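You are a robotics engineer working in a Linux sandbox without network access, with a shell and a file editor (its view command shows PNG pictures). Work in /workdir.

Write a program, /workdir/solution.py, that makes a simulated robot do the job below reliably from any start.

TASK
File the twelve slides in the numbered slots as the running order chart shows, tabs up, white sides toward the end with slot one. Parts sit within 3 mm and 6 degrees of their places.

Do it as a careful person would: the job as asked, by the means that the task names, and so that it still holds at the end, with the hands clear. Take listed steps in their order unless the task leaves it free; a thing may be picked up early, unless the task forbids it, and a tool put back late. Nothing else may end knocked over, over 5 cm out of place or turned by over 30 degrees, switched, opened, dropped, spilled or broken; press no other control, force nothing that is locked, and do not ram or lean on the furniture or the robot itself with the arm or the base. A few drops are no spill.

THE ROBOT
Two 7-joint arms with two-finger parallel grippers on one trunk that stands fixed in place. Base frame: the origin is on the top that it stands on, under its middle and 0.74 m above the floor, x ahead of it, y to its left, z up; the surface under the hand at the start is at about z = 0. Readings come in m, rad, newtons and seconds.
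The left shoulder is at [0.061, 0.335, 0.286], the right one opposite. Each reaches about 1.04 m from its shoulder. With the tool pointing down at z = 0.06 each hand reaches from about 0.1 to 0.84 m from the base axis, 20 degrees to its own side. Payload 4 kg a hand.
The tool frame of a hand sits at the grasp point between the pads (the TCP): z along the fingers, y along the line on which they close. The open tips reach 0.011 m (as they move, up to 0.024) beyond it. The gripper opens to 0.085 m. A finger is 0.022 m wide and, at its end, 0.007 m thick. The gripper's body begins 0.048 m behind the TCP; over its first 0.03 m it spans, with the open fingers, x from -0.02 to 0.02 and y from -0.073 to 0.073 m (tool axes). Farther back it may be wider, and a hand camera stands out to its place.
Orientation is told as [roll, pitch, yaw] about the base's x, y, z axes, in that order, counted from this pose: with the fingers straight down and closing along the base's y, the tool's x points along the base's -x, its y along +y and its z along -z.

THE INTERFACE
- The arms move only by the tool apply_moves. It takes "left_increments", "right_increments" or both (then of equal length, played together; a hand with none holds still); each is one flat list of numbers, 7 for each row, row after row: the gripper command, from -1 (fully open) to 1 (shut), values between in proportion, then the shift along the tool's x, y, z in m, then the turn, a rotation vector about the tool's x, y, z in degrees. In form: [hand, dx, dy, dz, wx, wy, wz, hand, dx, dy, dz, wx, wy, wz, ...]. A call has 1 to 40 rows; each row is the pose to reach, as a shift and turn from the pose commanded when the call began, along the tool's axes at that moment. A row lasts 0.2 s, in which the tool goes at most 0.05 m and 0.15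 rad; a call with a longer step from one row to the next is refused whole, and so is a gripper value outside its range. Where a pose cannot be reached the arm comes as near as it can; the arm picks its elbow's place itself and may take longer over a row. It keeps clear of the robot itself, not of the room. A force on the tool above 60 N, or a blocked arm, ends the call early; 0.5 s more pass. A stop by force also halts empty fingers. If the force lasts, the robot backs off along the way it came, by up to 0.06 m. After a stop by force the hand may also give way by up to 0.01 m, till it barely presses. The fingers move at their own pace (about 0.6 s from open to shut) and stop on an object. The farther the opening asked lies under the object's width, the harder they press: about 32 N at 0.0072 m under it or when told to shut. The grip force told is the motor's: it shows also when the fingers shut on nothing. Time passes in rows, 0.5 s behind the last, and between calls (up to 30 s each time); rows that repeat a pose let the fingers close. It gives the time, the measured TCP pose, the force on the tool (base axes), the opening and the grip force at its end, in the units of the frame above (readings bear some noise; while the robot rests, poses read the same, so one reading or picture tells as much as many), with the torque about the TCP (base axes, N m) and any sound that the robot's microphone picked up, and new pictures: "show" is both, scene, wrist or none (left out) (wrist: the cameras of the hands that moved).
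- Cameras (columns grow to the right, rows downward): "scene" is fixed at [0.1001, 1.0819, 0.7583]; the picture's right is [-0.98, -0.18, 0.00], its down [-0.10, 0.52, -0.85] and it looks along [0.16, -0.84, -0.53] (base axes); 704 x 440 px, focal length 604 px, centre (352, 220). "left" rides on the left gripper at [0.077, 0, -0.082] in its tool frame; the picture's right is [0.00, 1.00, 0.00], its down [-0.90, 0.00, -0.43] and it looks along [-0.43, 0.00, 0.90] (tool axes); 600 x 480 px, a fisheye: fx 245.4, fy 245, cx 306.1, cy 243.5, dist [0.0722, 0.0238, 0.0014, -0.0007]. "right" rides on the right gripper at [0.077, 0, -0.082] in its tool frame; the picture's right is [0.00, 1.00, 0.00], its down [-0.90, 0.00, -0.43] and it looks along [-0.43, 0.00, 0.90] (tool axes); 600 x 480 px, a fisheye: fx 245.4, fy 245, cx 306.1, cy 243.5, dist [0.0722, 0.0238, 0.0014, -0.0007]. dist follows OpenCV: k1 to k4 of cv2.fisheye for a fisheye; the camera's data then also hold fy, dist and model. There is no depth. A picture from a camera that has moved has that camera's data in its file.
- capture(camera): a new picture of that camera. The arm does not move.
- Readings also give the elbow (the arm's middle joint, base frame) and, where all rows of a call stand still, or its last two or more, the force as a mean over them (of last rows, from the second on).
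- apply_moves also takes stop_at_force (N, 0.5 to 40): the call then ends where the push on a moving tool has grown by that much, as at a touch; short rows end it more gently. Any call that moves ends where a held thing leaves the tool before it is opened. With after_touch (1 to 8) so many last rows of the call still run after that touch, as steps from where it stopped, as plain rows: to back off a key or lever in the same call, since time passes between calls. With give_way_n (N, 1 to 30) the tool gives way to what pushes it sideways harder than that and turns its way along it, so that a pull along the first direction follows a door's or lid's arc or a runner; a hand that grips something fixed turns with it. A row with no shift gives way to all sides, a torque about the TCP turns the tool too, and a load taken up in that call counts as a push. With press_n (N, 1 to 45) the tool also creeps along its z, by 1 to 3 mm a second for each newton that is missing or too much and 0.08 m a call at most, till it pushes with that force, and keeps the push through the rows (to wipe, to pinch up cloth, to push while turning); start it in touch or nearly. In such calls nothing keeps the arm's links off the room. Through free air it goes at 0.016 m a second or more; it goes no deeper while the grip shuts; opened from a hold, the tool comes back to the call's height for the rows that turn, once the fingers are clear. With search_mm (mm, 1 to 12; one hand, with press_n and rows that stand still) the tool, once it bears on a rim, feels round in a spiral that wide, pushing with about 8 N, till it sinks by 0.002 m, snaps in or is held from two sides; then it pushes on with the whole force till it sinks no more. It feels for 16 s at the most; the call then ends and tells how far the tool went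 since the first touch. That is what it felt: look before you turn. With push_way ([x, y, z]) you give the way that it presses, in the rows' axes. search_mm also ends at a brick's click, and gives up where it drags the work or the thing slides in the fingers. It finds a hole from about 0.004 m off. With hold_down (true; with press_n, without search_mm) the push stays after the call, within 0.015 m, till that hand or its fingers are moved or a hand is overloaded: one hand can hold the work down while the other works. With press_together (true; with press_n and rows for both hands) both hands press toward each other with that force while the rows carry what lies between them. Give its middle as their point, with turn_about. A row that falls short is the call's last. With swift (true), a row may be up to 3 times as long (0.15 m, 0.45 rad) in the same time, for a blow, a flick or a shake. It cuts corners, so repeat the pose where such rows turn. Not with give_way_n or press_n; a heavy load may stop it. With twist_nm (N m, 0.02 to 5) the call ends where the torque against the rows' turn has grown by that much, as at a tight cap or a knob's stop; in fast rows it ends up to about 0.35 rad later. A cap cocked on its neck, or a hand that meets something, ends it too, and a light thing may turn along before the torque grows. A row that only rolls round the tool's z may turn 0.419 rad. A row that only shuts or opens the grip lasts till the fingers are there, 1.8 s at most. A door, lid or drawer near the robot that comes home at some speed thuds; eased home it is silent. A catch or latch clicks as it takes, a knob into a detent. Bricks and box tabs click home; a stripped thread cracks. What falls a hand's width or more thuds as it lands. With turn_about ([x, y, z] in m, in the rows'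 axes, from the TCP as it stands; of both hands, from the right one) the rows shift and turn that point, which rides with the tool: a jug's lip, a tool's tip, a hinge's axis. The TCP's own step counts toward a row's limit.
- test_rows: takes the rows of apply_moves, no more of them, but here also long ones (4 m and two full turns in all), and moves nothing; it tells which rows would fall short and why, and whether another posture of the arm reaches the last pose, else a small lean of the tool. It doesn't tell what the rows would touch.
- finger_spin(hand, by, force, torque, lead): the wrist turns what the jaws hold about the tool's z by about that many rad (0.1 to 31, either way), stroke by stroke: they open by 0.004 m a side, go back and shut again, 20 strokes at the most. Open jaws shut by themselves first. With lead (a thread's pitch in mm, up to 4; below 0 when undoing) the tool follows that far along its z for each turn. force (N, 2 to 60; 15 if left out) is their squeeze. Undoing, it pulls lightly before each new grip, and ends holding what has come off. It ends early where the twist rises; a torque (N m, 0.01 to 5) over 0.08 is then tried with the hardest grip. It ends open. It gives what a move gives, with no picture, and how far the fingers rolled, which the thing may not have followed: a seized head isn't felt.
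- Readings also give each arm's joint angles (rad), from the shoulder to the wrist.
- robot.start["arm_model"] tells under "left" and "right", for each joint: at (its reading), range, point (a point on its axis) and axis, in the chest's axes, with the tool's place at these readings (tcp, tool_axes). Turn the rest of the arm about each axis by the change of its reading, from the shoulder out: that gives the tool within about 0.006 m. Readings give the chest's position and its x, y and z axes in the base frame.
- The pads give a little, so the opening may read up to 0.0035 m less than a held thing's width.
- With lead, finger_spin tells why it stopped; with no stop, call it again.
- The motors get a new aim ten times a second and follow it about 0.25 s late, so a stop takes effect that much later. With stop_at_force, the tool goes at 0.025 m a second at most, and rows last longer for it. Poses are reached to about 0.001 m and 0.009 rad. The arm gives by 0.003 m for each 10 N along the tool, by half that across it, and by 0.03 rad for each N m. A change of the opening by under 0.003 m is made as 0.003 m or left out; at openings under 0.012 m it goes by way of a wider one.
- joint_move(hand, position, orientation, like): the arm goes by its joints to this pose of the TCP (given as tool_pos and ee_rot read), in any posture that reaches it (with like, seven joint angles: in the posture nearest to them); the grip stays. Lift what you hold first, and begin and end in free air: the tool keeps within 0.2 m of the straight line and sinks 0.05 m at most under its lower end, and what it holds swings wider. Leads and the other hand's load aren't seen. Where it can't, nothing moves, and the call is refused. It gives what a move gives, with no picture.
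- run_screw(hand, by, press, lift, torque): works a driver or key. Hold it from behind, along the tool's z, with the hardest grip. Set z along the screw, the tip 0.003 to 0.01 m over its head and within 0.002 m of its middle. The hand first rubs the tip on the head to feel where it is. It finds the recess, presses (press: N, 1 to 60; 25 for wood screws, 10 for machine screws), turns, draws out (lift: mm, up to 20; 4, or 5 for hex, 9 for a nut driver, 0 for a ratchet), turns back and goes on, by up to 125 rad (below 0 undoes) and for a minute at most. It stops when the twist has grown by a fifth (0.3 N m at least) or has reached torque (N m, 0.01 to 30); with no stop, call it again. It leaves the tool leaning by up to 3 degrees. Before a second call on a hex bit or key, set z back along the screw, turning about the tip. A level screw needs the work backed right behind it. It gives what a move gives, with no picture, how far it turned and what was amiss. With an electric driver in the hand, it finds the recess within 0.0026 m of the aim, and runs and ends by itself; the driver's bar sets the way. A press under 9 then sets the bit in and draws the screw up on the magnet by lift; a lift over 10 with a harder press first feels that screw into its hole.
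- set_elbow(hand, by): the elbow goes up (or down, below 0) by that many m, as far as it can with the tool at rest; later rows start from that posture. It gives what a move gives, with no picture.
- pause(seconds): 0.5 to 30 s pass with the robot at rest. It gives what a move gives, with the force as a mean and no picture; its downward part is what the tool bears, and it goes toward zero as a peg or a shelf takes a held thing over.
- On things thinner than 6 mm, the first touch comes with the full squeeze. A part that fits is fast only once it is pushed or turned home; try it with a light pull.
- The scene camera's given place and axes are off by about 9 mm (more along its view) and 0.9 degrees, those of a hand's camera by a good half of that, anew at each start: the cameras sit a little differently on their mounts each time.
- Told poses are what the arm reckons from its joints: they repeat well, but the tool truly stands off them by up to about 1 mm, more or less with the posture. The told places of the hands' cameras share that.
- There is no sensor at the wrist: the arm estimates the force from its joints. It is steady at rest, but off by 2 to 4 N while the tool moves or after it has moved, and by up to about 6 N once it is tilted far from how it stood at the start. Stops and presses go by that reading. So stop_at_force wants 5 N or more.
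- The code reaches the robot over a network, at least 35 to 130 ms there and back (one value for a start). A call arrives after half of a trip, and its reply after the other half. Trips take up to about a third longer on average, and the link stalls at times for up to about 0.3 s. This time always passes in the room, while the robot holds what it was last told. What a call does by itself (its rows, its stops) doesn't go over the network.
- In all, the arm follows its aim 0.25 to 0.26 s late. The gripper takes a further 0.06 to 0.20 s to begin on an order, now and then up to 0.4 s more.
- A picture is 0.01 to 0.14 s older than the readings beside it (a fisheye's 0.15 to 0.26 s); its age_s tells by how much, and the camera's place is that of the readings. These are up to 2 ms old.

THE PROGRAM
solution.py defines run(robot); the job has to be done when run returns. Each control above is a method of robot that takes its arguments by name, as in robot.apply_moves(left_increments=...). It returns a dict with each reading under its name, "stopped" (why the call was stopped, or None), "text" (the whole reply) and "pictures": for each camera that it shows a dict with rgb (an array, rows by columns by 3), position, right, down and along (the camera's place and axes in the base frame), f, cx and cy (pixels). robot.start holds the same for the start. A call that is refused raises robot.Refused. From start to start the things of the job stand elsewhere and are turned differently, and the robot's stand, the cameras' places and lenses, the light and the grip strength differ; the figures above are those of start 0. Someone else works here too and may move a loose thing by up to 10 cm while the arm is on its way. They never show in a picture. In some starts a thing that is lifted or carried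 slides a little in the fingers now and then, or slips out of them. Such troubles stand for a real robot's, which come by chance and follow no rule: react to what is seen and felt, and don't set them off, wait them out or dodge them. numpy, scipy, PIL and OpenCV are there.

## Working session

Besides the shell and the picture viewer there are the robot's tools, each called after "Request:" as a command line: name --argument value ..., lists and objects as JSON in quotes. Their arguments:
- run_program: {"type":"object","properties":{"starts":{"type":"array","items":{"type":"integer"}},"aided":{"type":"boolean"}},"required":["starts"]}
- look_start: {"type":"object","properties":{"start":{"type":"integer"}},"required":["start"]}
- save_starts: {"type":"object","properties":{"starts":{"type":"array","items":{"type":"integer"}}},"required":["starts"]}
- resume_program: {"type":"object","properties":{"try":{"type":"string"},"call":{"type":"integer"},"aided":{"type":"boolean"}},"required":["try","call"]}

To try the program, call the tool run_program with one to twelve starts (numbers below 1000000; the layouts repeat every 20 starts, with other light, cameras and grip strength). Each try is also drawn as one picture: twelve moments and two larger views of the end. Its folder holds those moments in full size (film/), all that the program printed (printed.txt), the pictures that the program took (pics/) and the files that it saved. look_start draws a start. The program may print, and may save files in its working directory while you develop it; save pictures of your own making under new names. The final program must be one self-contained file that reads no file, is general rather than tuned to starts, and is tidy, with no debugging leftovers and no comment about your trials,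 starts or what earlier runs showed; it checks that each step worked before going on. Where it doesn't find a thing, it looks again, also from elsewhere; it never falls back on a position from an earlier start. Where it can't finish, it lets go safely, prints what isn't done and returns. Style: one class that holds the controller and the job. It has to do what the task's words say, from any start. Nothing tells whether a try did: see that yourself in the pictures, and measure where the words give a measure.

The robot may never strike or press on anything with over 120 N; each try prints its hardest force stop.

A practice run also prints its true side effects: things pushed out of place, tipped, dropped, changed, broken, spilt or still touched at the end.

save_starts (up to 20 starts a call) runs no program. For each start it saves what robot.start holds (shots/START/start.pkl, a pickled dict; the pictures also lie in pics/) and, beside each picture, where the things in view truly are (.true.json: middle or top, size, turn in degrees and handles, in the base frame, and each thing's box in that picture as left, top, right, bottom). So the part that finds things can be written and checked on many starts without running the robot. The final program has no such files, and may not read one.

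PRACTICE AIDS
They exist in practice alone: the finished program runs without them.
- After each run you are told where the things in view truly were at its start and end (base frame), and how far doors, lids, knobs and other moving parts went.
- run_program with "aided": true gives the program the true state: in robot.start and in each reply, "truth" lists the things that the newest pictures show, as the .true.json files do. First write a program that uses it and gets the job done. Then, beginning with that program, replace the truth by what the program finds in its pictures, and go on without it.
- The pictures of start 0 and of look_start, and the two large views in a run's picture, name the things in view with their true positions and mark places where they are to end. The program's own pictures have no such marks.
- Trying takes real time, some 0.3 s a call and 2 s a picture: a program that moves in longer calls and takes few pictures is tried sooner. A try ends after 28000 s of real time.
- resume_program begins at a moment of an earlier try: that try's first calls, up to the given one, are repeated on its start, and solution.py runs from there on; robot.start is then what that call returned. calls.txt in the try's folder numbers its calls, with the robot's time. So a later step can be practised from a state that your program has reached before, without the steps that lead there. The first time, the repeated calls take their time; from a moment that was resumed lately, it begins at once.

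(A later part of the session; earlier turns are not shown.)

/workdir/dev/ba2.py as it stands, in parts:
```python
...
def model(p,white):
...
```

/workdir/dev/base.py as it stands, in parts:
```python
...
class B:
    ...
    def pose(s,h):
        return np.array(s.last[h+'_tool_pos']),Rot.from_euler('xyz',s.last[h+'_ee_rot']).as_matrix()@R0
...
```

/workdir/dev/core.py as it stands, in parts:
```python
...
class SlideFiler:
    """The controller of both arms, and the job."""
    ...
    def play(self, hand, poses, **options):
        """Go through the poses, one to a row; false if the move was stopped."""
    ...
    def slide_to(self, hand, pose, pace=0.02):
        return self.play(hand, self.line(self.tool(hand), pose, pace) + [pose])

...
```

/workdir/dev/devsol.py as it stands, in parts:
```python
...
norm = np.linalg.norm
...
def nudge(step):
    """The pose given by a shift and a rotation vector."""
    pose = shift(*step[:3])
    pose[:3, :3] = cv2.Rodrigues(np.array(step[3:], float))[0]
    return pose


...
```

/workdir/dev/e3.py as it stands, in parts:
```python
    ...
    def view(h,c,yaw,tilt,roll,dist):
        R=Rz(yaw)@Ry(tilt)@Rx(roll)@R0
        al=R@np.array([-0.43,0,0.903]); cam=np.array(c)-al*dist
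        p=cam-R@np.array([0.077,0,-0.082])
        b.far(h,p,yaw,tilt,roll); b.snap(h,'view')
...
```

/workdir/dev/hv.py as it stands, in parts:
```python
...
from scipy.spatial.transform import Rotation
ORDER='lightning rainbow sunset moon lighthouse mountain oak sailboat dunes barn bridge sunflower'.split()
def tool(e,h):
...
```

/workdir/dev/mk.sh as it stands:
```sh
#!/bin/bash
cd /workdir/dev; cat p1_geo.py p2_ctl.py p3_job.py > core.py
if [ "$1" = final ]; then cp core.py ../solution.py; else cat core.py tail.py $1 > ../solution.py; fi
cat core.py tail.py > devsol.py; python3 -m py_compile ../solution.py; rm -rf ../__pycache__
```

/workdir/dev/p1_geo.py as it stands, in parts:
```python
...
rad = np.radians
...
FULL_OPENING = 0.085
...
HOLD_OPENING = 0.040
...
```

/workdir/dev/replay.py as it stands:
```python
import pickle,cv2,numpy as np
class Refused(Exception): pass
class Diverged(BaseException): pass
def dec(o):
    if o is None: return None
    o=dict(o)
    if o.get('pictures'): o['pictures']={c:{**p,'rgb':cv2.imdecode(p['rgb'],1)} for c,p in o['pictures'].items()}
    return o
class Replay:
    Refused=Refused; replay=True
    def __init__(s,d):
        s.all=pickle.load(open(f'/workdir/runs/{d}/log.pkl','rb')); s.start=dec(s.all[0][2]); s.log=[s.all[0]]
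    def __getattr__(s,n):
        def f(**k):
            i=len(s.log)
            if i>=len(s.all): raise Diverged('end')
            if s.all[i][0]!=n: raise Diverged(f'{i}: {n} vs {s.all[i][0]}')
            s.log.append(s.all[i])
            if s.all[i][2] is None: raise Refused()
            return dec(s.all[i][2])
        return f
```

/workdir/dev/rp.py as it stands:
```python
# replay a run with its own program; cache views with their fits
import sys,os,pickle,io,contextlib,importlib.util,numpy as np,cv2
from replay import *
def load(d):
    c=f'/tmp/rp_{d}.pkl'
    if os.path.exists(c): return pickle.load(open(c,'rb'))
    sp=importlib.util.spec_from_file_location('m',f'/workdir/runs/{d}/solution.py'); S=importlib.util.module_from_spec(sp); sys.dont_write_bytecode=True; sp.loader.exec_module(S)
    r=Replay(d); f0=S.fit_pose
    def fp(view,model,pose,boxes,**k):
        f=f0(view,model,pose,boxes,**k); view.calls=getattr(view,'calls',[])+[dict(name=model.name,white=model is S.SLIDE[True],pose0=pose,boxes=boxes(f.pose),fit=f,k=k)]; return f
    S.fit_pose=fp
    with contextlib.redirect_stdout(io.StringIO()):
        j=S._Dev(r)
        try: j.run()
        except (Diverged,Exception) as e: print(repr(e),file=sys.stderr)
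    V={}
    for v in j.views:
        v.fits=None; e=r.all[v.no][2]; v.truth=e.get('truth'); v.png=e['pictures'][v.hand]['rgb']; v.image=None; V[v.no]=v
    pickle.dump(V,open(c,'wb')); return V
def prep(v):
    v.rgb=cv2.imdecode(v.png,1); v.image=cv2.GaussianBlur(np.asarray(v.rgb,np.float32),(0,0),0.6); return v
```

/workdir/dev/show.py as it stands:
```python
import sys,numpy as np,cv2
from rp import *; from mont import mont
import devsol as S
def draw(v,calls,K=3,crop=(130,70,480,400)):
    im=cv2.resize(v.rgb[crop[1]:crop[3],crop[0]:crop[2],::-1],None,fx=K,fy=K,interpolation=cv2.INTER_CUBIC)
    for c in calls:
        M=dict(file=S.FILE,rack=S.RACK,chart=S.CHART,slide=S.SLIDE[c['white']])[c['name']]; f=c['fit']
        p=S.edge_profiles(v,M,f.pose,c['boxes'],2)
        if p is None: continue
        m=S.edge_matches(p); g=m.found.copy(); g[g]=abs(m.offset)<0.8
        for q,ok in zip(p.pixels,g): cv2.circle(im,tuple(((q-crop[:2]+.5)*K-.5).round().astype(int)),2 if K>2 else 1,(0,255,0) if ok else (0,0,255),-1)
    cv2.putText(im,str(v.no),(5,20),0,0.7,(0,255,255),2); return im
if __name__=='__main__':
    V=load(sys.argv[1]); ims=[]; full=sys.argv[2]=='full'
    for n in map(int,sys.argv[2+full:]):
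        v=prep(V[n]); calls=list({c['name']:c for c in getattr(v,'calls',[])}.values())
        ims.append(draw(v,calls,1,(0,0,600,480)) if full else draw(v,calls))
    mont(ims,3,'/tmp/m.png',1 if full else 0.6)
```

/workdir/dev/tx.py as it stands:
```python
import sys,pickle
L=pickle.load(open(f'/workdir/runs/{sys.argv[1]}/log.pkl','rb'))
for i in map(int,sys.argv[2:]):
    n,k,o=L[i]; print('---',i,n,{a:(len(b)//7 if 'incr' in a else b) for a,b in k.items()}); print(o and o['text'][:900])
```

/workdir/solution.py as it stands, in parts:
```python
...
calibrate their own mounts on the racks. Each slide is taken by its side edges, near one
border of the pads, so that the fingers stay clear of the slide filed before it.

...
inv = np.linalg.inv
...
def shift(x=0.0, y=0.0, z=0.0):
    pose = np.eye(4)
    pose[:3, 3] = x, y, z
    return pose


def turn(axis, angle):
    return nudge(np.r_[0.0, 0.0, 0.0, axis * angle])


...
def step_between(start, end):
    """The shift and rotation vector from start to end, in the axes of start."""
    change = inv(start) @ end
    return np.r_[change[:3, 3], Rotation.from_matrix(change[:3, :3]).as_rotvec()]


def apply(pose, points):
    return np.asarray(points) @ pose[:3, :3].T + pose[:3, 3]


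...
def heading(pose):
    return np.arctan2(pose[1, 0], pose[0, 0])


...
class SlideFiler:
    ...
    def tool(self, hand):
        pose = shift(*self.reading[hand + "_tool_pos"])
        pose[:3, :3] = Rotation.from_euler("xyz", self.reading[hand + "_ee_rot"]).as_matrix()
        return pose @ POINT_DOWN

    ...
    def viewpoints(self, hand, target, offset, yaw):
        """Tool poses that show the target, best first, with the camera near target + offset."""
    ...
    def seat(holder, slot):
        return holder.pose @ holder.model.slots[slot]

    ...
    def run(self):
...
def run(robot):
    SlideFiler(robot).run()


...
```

```bash
cd /workdir/dev; cat > st.py <<'E'
# state at force stops in insertions: replay with the run's own program
import sys,io,contextlib,importlib.util,numpy as np
from replay import *
ORDER='lightning rainbow sunset moon lighthouse mountain oak sailboat dunes barn bridge sunflower'.split()
for d in sys.argv[1:]:
    sp=importlib.util.spec_from_file_location('m',f'/workdir/runs/{d}/solution.py'); S=importlib.util.module_from_spec(sp); sys.dont_write_bytecode=True; sp.loader.exec_module(S)
    r=Replay(d); out=[]
    class J(S._Dev):
        def feel_to(s,hand,pose,pace=0.004):
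            ok=super().feel_to(hand,pose,pace)
            if s.held and (not ok or pace==0.003):
                k=s.held.slide.number; seat=s.seat(s.file,k); e=S.step_between(seat,s.tool(hand)@s.held.pose)
                T={t['name']:t for t in s.reading.get('truth',[])}; t=T.get(ORDER[k]+' slide'); f=T.get('slide file')
                tr=''
                if t and f:
                    F=S.shift(*f['centre'][:2])@S.turn(S.Z,np.radians(f['yaw']+0)); 
                    tr=str((S.apply(S.inv(seat),t['centre'])*1000).round(1))
                out.append(f"{len(r.log)-1} {'ok  ' if ok else 'STOP'} s{k+1} {hand[0]} {'W' if s.held.pose[0,0]<0 else 'D'} est {(e[:3]*1000).round(1)} {np.degrees(e[3:]).round(1)} true {tr} F {np.round(seat[:3,:3].T@s.reading[hand+'_force'],1)} heldx {s.held.pose[0,3]*1000:.1f} y {s.held.pose[1,3]*1000:.1f}")
            return ok
    with contextlib.redirect_stdout(io.StringIO()):
        try: J(r).run()
        except (Diverged,Exception) as e: print(repr(e),file=sys.stderr)
    print('==',d); print('\n'.join(out))
E
python3 st.py 011_start7
```

```text
== 011_start7
70 ok   s1 l W est [ 0.4 -0.4  1.2] [-0.2 -0.1 -0. ] true [ 0.3 -0.6  2.4] F [0.9 0.6 0.2] heldx 5.7 y 0.5
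95 ok   s2 r D est [0.6 0.9 1.7] [ 0.3 -0.1 -0.2] true [0.7 0.4 1.6] F [ 0.6  0.7 -1.2] heldx -5.4 y -0.0
121 STOP s3 l W est [ 0.3  0.5 29.2] [-0.   0.2 -0.3] true [ 0.1  0.1 30.1] F [-0.9  0.9  1.5] heldx 6.1 y 0.5
132 STOP s3 l W est [-0.   0.  29.5] [-0.2  0.3  0. ] true [-0.2 -0.3 30.2] F [ 0.3  1.3 -1.1] heldx 6.0 y 0.4
143 ok   s3 l W est [ 0.3 -0.2  1. ] [-0.3 -0.3  0.1] true [ 0.  -0.6  1.9] F [0.4 2.  1.5] heldx 6.0 y 0.4
167 STOP s4 l D est [-0.   0.1 29.1] [ 0.1 -0.   0.4] true [-0.9  0.3 29.1] F [0.2 0.9 0. ] heldx -3.9 y -0.1
178 ok   s4 l D est [ 0.4 -0.4  1.9] [-0.4 -0.  -0.3] true [ 0.2 -0.2  2.4] F [1.  2.3 1.5] heldx -4.2 y -0.0
202 ok   s5 l D est [-0.3  0.3  1.5] [-0.1  0.2  0.1] true [-0.8  0.9  1.3] F [-0.1  0.5  1.2] heldx -1.1 y 0.4
226 STOP s6 l W est [-1.   0.  30.1] [-0.1 -0.   0.1] true [-1.4 -0.7 30.8] F [1.4 1.  0.4] heldx 6.5 y 0.7
237 ok   s6 l W est [0.4 0.1 2.3] [0.4 0.1 0.1] true [0.7 0.  2.6] F [-0.2  1.1  1.3] heldx 6.6 y 0.5
261 ok   s7 l D est [-0.2 -0.2  1.7] [ 0.2 -0.1 -0.2] true [-0.3 -0.3  1.1] F [0.1 0.6 1.1] heldx -5.8 y 0.1
285 ok   s8 l W est [-0.1 -0.   2. ] [-0.1  0.1  0.1] true [-0.2 -0.5  1.6] F [ 1.5 -0.3  0.5] heldx 6.1 y 0.3
311 ok   s9 r D est [ 0.5 -0.1  1.1] [ 0.1  0.  -0.1] true [ 1.1 -0.3  0.3] F [ 0.1 -0.4  1. ] heldx -5.4 y -0.2
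336 ok   s10 l W est [-0.2  0.1  1.1] [-0.2  0.1 -0.3] true [-0.6 -0.4  0.9] F [0.4 0.2 0.4] heldx 6.6 y 0.3
360 STOP s11 l D est [ 0.1 -0.  29. ] [-0.  -0.4  0.1] true [-0.   0.3 29.5] F [ 1.4  0.6 -0.3] heldx -4.2 y 0.6
371 ok   s11 l D est [0.  0.3 1.2] [ 0.1  0.  -0.2] true [-0.9  0.4  1.6] F [1.8 1.4 0.8] heldx -4.1 y 0.3
395 ok   s12 l W est [ 0.  -0.2  0.9] [0.1 0.  0.3] true [-0.1 -0.5  1.3] F [0.6 1.  0. ] heldx 5.9 y 0.5
```

```bash
cd /workdir/dev; python3 tx.py 011_start7 120 121 | cut -c1-220 | grep -v "^right\|chest\|elbow" ; cat > x_probe.py <<'E'
def run(robot):
    j = SlideFiler.__new__(SlideFiler); j.robot = robot; j.reading = robot.start; j.parked = set()
    j.opening = {'left': HOLD_OPENING, 'right': FULL_OPENING}; h = 'left'
    T0 = j.tool(h); F = turn(Z, rad(25))
    def at(x, y, z): return shift(*(F[:3, :3] @ np.array([x, y, z]) / 1000)) @ T0
    def rep(tag): print(tag, np.round(F[:3, :3].T @ (j.tool(h)[:3, 3] - T0[:3, 3]) * 1000, 1), np.round(F[:3, :3].T @ j.reading['left_force'], 1), (j.reading['stopped'] or '')[:20])
    for z in range(1, 10):
        j.play(h, [at(0, 0, -z)] * 3); rep('step')
    j.slide_to(h, at(0, 0, 6), 0.005)
    for x, y in ((0, 0), (0, 0), (0, .6), (0, -.6), (0, 1.2), (0, -1.2), (.8, 0), (-.8, 0), (1.6, 0), (-1.6, 0)):
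        j.feel_to(h, at(x, y, 3)); j.feel_to(h, at(x, y, 0)); j.feel_to(h, at(x, y, -16), 0.003); rep('feel %s %s' % (x, y))
        j.slide_to(h, shift(z=T0[2, 3] + 0.006 - j.tool(h)[2, 3]) @ j.tool(h), 0.005)
    for k in range(6):
        j.slide_to(h, at(0, 0, 26), 0.005); j.feel_to(h, at(0, 0, 23)); j.feel_to(h, at(0, 0, 20)); j.feel_to(h, at(0, 0, 4), 0.003); rep('air')
    print(' ' * 2500)
E
./mk.sh x_probe.py
```

```text
--- 120 apply_moves {'left_increments': 1, 'stop_at_force': 6.0}
time: 195.7
left_tool_pos: [0.2475, 0.0471, 0.0983]
left_ee_rot: [-0.004, -0.004, 0.433]
left_force: [-0.9, 0.1, 0.0]
left_ft_torque: [-0.07, -0.1, 0.23]
left_finger_gap: 0.05
left_grip_force: 29.2
left_joint angles: [0.223, 0.724, -1.129, 2.133, 0.899, 0.878, 0.805]
left joints allow a turn about the tool's z of: [2.618, -5.76]
--- 121 apply_moves {'left_increments': 11, 'stop_at_force': 6.0}
time: 197.0
left_tool_pos: [0.2476, 0.0467, 0.094]
left_ee_rot: [-0.004, -0.004, 0.433]
left_force: [-1.2, 0.4, 1.5]
left_ft_torque: [0.05, -0.04, 0.17]
left_finger_gap: 0.05
left_grip_force: 29.1
left_joint angles: [0.232, 0.731, -1.117, 2.136, 0.909, 0.869, 0.794]
left joints allow a turn about the tool's z of: [2.618, -5.76]
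stopped in row 4 (left hand): the force on the tool changed by as much as was asked; the commanded pose now lies on the row's li
```

Request:
resume_program --try "011_start7" --call 120

```text
start 7: the program ran to its end; ended at 285 s after 74 calls; force stops 0; side effects: sf sunset is still touched; picture: runs/012_start7/film.png
truly, at the start (base frame, m): slide file middle [0.291, 0.055, 0.019], turned 25.0 degrees; lightning slide middle [0.224, -0.225, 0.031], turned -65.0 degrees; rainbow slide middle [0.242, 0.233, 0.031], turned -79.0 degrees; sunset slide middle [0.282, -0.199, 0.055], turned -65.0 degrees; moon slide middle [0.29, 0.325, 0.055], turned -79.0 degrees; lighthouse slide middle [0.212, 0.394, 0.031], turned -79.0 degrees; mountain slide middle [0.248, -0.124, 0.055], turned -65.0 degrees; oak slide middle [0.305, 0.244, 0.055], turned -79.0 degrees; sailboat slide middle [0.316, -0.273, 0.055], turned -65.0 degrees; dunes slide middle [0.227, 0.313, 0.031], turned -79.0 degrees; barn slide middle [0.19, -0.151, 0.031], turned -65.0 degrees; bridge slide middle [0.275, 0.405, 0.055], turned -79.0 degrees; sunflower slide middle [0.258, -0.3, 0.031], turned -65.0 degrees; running order chart middle [0.558, 0.002, 0.133], turned -71.0 degrees; viewing rack middle [0.258, 0.319, 0.02], turned -79.0 degrees; viewing rack middle [0.253, -0.212, 0.02], turned -65.0 degrees
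truly, at the end (base frame, m): slide file middle [0.29, 0.055, 0.019], turned 25.0 degrees; lightning slide middle [0.225, 0.036, 0.031], turned -65.0 degrees; rainbow slide middle [0.233, 0.041, 0.031], turned -65.0 degrees; sunset slide middle [0.242, 0.044, 0.069], turned -66.0 degrees; moon slide middle [0.29, 0.325, 0.055], turned -79.0 degrees; lighthouse slide middle [0.212, 0.394, 0.031], turned -79.0 degrees; mountain slide middle [0.248, -0.124, 0.055], turned -65.0 degrees; oak slide middle [0.305, 0.244, 0.055], turned -79.0 degrees; sailboat slide middle [0.316, -0.273, 0.055], turned -65.0 degrees; dunes slide middle [0.227, 0.313, 0.031], turned -79.0 degrees; barn slide middle [0.19, -0.151, 0.031], turned -65.0 degrees; bridge slide middle [0.275, 0.405, 0.055], turned -79.0 degrees; sunflower slide middle [0.258, -0.3, 0.031], turned -65.0 degrees; viewing rack middle [0.253, -0.212, 0.02], turned -65.0 degrees; viewing rack middle [0.258, 0.319, 0.02], turned -79.0 degrees; running order chart middle [0.558, 0.002, 0.133], turned -71.0 degrees
```

```bash
cd /workdir/dev; grep -v "^ *$" ../runs/012_start7/printed.txt; python3 tx.py 011_start7 121 | tail -2 | cut -c1-600
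```

```text
step [ 0.1 -0.8 -0.2] [-0.6  1.5 -0.8] 
step [-0.   0.4 -1.7] [0.7 0.2 0.9] 
step [-0.5 -0.3 -3.1] [-0.1  1.3  0.1] 
step [ 0.1  0.2 -4.3] [0.4 0.8 0. ] 
step [ 0.   0.3 -5.4] [0.2 2.1 1.5] 
step [ 0.   0.3 -5.3] [0.2 2.  1.5] 
step [ 0.1 -0.6 -7.2] [-0.7  3.3  2.7] 
step [-0.1  0.2 -8.3] [-0.8  3.6  2.4] 
step [-0.1  0.2 -8.3] [-0.8  3.6  2.2] 
feel 0 0 [ -0.3   0.9 -15.9] [0.5 0.3 1.8] 
feel 0 0 [ -0.   -0.3 -16.1] [ 1.1 -0.2  0.5] 
feel 0 0.6 [  0.1   0.2 -15.1] [ 0.6  0.8 -0.7] stopped in row 6 (le
feel 0 -0.6 [  0.4  -0.2 -16. ] [-0.6  0.7  1.2] 
feel 0 1.2 [ -0.1   1.3 -15.1] [ 1.  -1.   1.8] 
feel 0 -1.2 [-0. -1. -3.] [ 0.7  0.7 -0.2] stopped in row 3 (le
feel 0.8 0 [ 1.4 -0.1 -4.2] [0.4 0.2 1.4] stopped in row 4 (le
feel -0.8 0 [ -0.4   0.2 -16.1] [1.3 2.9 1.2] 
feel 1.6 0 [ 1.5 -0.  -4.2] [ 1.4 -0.9  1.9] stopped in row 4 (le
feel -1.6 0 [ -0.9  -0.1 -15.9] [1.8 3.2 1.8] 
air [-0.1  0.7  4.3] [ 1.2 -0.1  1.6] 
air [-0.4  0.3  3.8] [1.  0.7 0.4] 
air [0.2 0.1 3.9] [-1.2  0.8  0.1] 
air [-0.  -0.1  4. ] [-0.1 -0.   1. ] 
air [0.  0.  4.4] [-0.5 -0.4  0.4] 
air [-0.2 -0.4  4. ] [0.3 2.  0.5] 
chest axes: [[1.0, 0.0, 0.0], [0.0, 1.0, 0.0], [0.0, 0.0, 1.0]]
stopped in row 4 (left hand): the force on the tool changed by as much as was asked; the commanded pose now lies on the row's li
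```

```bash
cd /workdir/dev; python3 tx.py 011_start7 121 | tail -1 | cut -c120-600; cat > sv.py <<'E'
import sys,pickle,numpy as np
import devsol as S
from scipy.spatial.transform import Rotation
def tool(e,h):
    p=S.shift(*e[h+'_tool_pos']); p[:3,:3]=Rotation.from_euler('xyz',e[h+'_ee_rot']).as_matrix(); return p@S.POINT_DOWN
for d in sys.argv[1:]:
    L=pickle.load(open(f'/workdir/runs/{d}/log.pkl','rb'))
    for h in S.HANDS:
        C=tool(L[0][2],h); E=[]
        for i,(n,k,o) in enumerate(L):
            if n=='apply_moves' and h+'_increments' in k:
                r=np.array(k[h+'_increments']).reshape(-1,7)[-1]; C=C@S.nudge(np.r_[r[1:4],np.radians(r[4:])]); M=tool(o,h)
                if o['stopped']: C=M; E.append((i,None)); continue
                e=np.r_[(M[:3,3]-C[:3,3])*1000,np.degrees(C[:3,:3]@S.step_between(C,M)[3:])]; E.append((i,e,np.linalg.norm(r[1:4])*1000,len(k[h+'_increments'])//7))
            elif n=='joint_move' and k['hand']==h and o: C=tool(o,h); E.append((i,None))
        if '-v' in d or len(sys.argv)==2:
            for x in E[20:62]:
                if x[1] is not None: print(h,x[0],x[1].round(1),'move %.0f rows %d'%x[2:])
            break
E
python3 sv.py 011_start9
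```

```text
 row's li
left 66 [ 0.1  0.4 -0.2 -0.1 -0.1  0.1] move 16 rows 4
left 68 [ 0.9 -0.3  1.  -0.1  0.3 -0.1] move 3 rows 1
left 69 [ 0.4  0.3  0.2 -0.   0.1 -0.2] move 4 rows 2
left 70 [ 0.2  0.1  0.1 -0.1 -0.   0.1] move 32 rows 11
left 72 [ 0.1  0.1  0.  -0.1 -0.   0.1] move 0 rows 3
left 73 [ 0.8 -0.2  0.  -0.1 -0.   0.1] move 20 rows 6
left 74 [ 0.5 -0.3  0.4 -0.1 -0.   0.1] move 39 rows 3
left 77 [ 0.2  0.1 -0.3  0.1 -0.1  0.1] move 512 rows 22
left 79 [ 0.4 -0.1  0.4 -0.1  0.  -0.1] move 29 rows 6
left 80 [ 0.2 -0.4  0.3  0.1  0.1 -0.2] move 15 rows 4
left 81 [ 0.2  0.2  0.2 -0.1  0.3  0.1] move 16 rows 4
left 82 [ 0.1  0.2  0.3 -0.1  0.3  0.1] move 0 rows 3
left 83 [ 0.   0.4 -0.1 -0.1  0.3  0.1] move 14 rows 4
left 84 [ 0.8  0.5  0.2 -0.1  0.3  0.1] move 40 rows 3
left 87 [-0.   0.4  0.8 -0.2  0.2 -0. ] move 506 rows 22
left 89 [ 0.4  0.1  0.1 -0.1  0.2  0.2] move 4 rows 2
left 90 [ 0.4  0.1  0.2 -0.1  0.2 -0.1] move 15 rows 4
left 92 [ 0.8  0.5 -0.1 -0.   0.   0. ] move 3 rows 1
left 93 [ 0.   0.2  0.4  0.  -0.2  0.1] move 3 rows 1
left 94 [-0.2  0.   0.2  0.2  0.   0.3] move 33 rows 11
left 96 [-0.1  0.   0.3  0.2  0.  -0.2] move 0 rows 3
left 97 [ 0.4 -0.   0.7  0.2  0.  -0.2] move 20 rows 5
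left 98 [ 0.6  0.4  0.3  0.2  0.  -0.2] move 39 rows 3
left 101 [ 1.   0.5  0.  -0.1  0.  -0. ] move 242 rows 24
left 103 [ 1.   0.4 -0.2 -0.2  0.1  0. ] move 30 rows 6
left 104 [ 0.5  0.4 -0.   0.1  0.   0. ] move 14 rows 4
left 105 [ 0.9  0.1 -0.1 -0.1  0.   0.1] move 16 rows 5
left 106 [ 0.8  0.1 -0.2 -0.1  0.   0.1] move 0 rows 3
left 107 [ 0.9  0.   0.2 -0.1  0.   0.1] move 14 rows 4
left 108 [ 0.7  0.  -0.2 -0.1  0.   0.1] move 40 rows 4
left 111 [ 0.3  0.2  0.8 -0.1  0.1  0.1] move 244 rows 24
left 113 [ 0.8  0.4  0.3  0.2 -0.2 -0.1] move 5 rows 2
left 114 [ 0.6 -0.2  0.6 -0.1  0.  -0.3] move 15 rows 4
left 116 [ 0.2 -0.1  0.8  0.1 -0.2 -0.1] move 3 rows 1
left 117 [ 0.4  0.   0.5 -0.1  0.2 -0. ] move 3 rows 1
left 118 [ 0.6  0.7  0.7 -0.3  0.1  0. ] move 32 rows 11
left 120 [ 0.5 -0.3  0.6  0.2  0.1  0.1] move 0 rows 3
left 121 [ 1.1 -0.1  1.   0.2  0.1  0.1] move 20 rows 6
left 122 [ 0.8 -0.3  0.8 -0.   0.   0.1] move 38 rows 3
left 125 [-0.   0.2  0.  -0.1  0.2  0. ] move 605 rows 26
left 127 [ 0.3  0.5 -0.1 -0.1  0.  -0.1] move 30 rows 6
left 128 [ 0.5  0.3  0.1 -0.2 -0.1  0.2] move 14 rows 4
```

```bash
cd /workdir/dev; cat > c2.py <<'E'
import sys,io,contextlib,importlib.util,numpy as np
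from replay import *
d=sys.argv[1]
sp=importlib.util.spec_from_file_location('m',f'/workdir/runs/{d}/solution.py'); S=importlib.util.module_from_spec(sp); sys.dont_write_bytecode=True; sp.loader.exec_module(S)
r=Replay(d)
class J(S._Dev):
    def view_of(s,hand,target,offset,yaw):
        n=len(list(zip(range(5),s.viewpoints(hand,np.array(target),np.array(offset),yaw)))); v=super().view_of(hand,target,offset,yaw); print('view_of',hand,np.round(offset,2),round(np.degrees(yaw)),'options',n,'->',v and v.no); return v
    def fit(s,view,thing,pose=None,rough=False):
        f=super().fit(view,thing,pose,rough)
        if pose is None: print('   fit',view.no,thing.model.name,round(f.support,2),round(f.share,2),f.pose[:3,3].round(3),round(np.degrees(S.heading(f.pose))))
        return f
try: J(r).run()
except (Diverged,Exception) as e: print(repr(e))
E
python3 c2.py 011_start2 2>&1 | cut -c1-150 | head -60
```

```text
view_of left [ 0.1  -0.02  0.19] 168 options 5 -> 10
   fit 10 rack 1.0 1.0 [ 0.396  0.373 -0.01 ] -12
view_of left [0.01 0.03 0.28] 248 options 5 -> 13
   fit 13 rack 1.0 1.0 [ 0.399  0.369 -0.012] -12
view_of left [-0.09  0.04  0.18] 268 options 5 -> 16
   fit 16 rack 0.93 0.98 [ 0.4    0.369 -0.011] -12
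view_of left [-0.1  -0.01  0.18] 83 options 5 -> 19
   fit 19 rack 1.0 1.0 [ 0.402  0.374 -0.012] -12
view_of left [ 0.02 -0.04  0.15] 68 options 5 -> 22
   fit 22 rack 1.0 1.0 [ 0.403  0.374 -0.011] -12
  CAL left True 5 [  1.8   0.6 -11.9] [ 0.06 -0.24 -0.11] [0.4011 0.3716] -102.2
view_of right [ 0.09 -0.05  0.19] 149 options 5 -> 28
   fit 28 rack 0.43 0.69 [ 0.385 -0.133  0.002] -31
view_of right [-0.02 -0.03  0.28] 69 options 5 -> 31
   fit 31 rack 1.0 1.0 [ 0.379 -0.128  0.002] -31
view_of right [-0.1   0.03  0.18] 49 options 5 -> 34
   fit 34 rack 1.0 1.0 [ 0.38  -0.129  0.002] -31
view_of right [-0.07  0.08  0.18] 234 options 5 -> 37
   fit 37 rack 1.0 1.0 [ 0.376 -0.129  0.002] -31
view_of right [0.04 0.01 0.15] 249 options 5 -> 40
   fit 40 rack 1.0 1.0 [ 0.378 -0.131  0.002] -31
  CAL right False 5 [0. 0. 0.] [0. 0. 0.] [ 0.3779 -0.1275] -121.2
The rack is not where it was; looking for it.
view_of right [0.   0.   0.28] 213 options 5 -> 43
view_of right [ 0.09 -0.05  0.19] 149 options 5 -> 46
   fit 46 rack 0.43 0.68 [ 0.385 -0.133  0.002] -31
view_of right [-0.02 -0.03  0.28] 69 options 5 -> 49
   fit 49 rack 1.0 1.0 [ 0.379 -0.127  0.002] -31
view_of right [-0.1   0.03  0.18] 49 options 5 -> 52
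   fit 52 rack 1.0 1.0 [ 0.38  -0.129  0.002] -31
view_of right [-0.07  0.08  0.18] 234 options 5 -> 55
   fit 55 rack 1.0 1.0 [ 0.376 -0.129  0.002] -31
view_of right [0.04 0.01 0.15] 249 options 5 -> 58
   fit 58 rack 1.0 1.0 [ 0.378 -0.13   0.002] -31
  CAL right False 5 [0. 0. 0.] [0. 0. 0.] [ 0.3768 -0.1285] -121.2
The rack is not where it was; looking for it.
view_of right [0.   0.   0.28] 212 options 5 -> 61
view_of right [ 0.09 -0.05  0.19] 149 options 5 -> 64
   fit 64 rack 0.43 0.68 [ 0.386 -0.132  0.002] -31
view_of right [-0.02 -0.03  0.28] 69 options 5 -> 67
   fit 67 rack 1.0 1.0 [ 0.379 -0.127  0.002] -31
view_of right [-0.1   0.03  0.18] 49 options 5 -> 70
   fit 70 rack 1.0 1.0 [ 0.38  -0.129  0.002] -31
view_of right [-0.07  0.08  0.18] 234 options 5 -> 73
   fit 73 rack 1.0 1.0 [ 0.376 -0.129  0.002] -31
view_of right [0.04 0.01 0.15] 249 options 5 -> 76
   fit 76 rack 1.0 1.0 [ 0.377 -0.13   0.002] -31
  CAL right False 5 [0. 0. 0.] [0. 0. 0.] [ 0.3766 -0.1287] -121.2
The rack is not where it was; looking for it.
view_of right [0.   0.   0.28] 212 options 5 -> 79
RuntimeError('the right camera could not be calibrated')
```

```bash
cd /workdir/dev; python3 show.py 011_start2 full 28 31 34 2>&1 | tail -3
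```

```text
RuntimeError('the right camera could not be calibrated')
```

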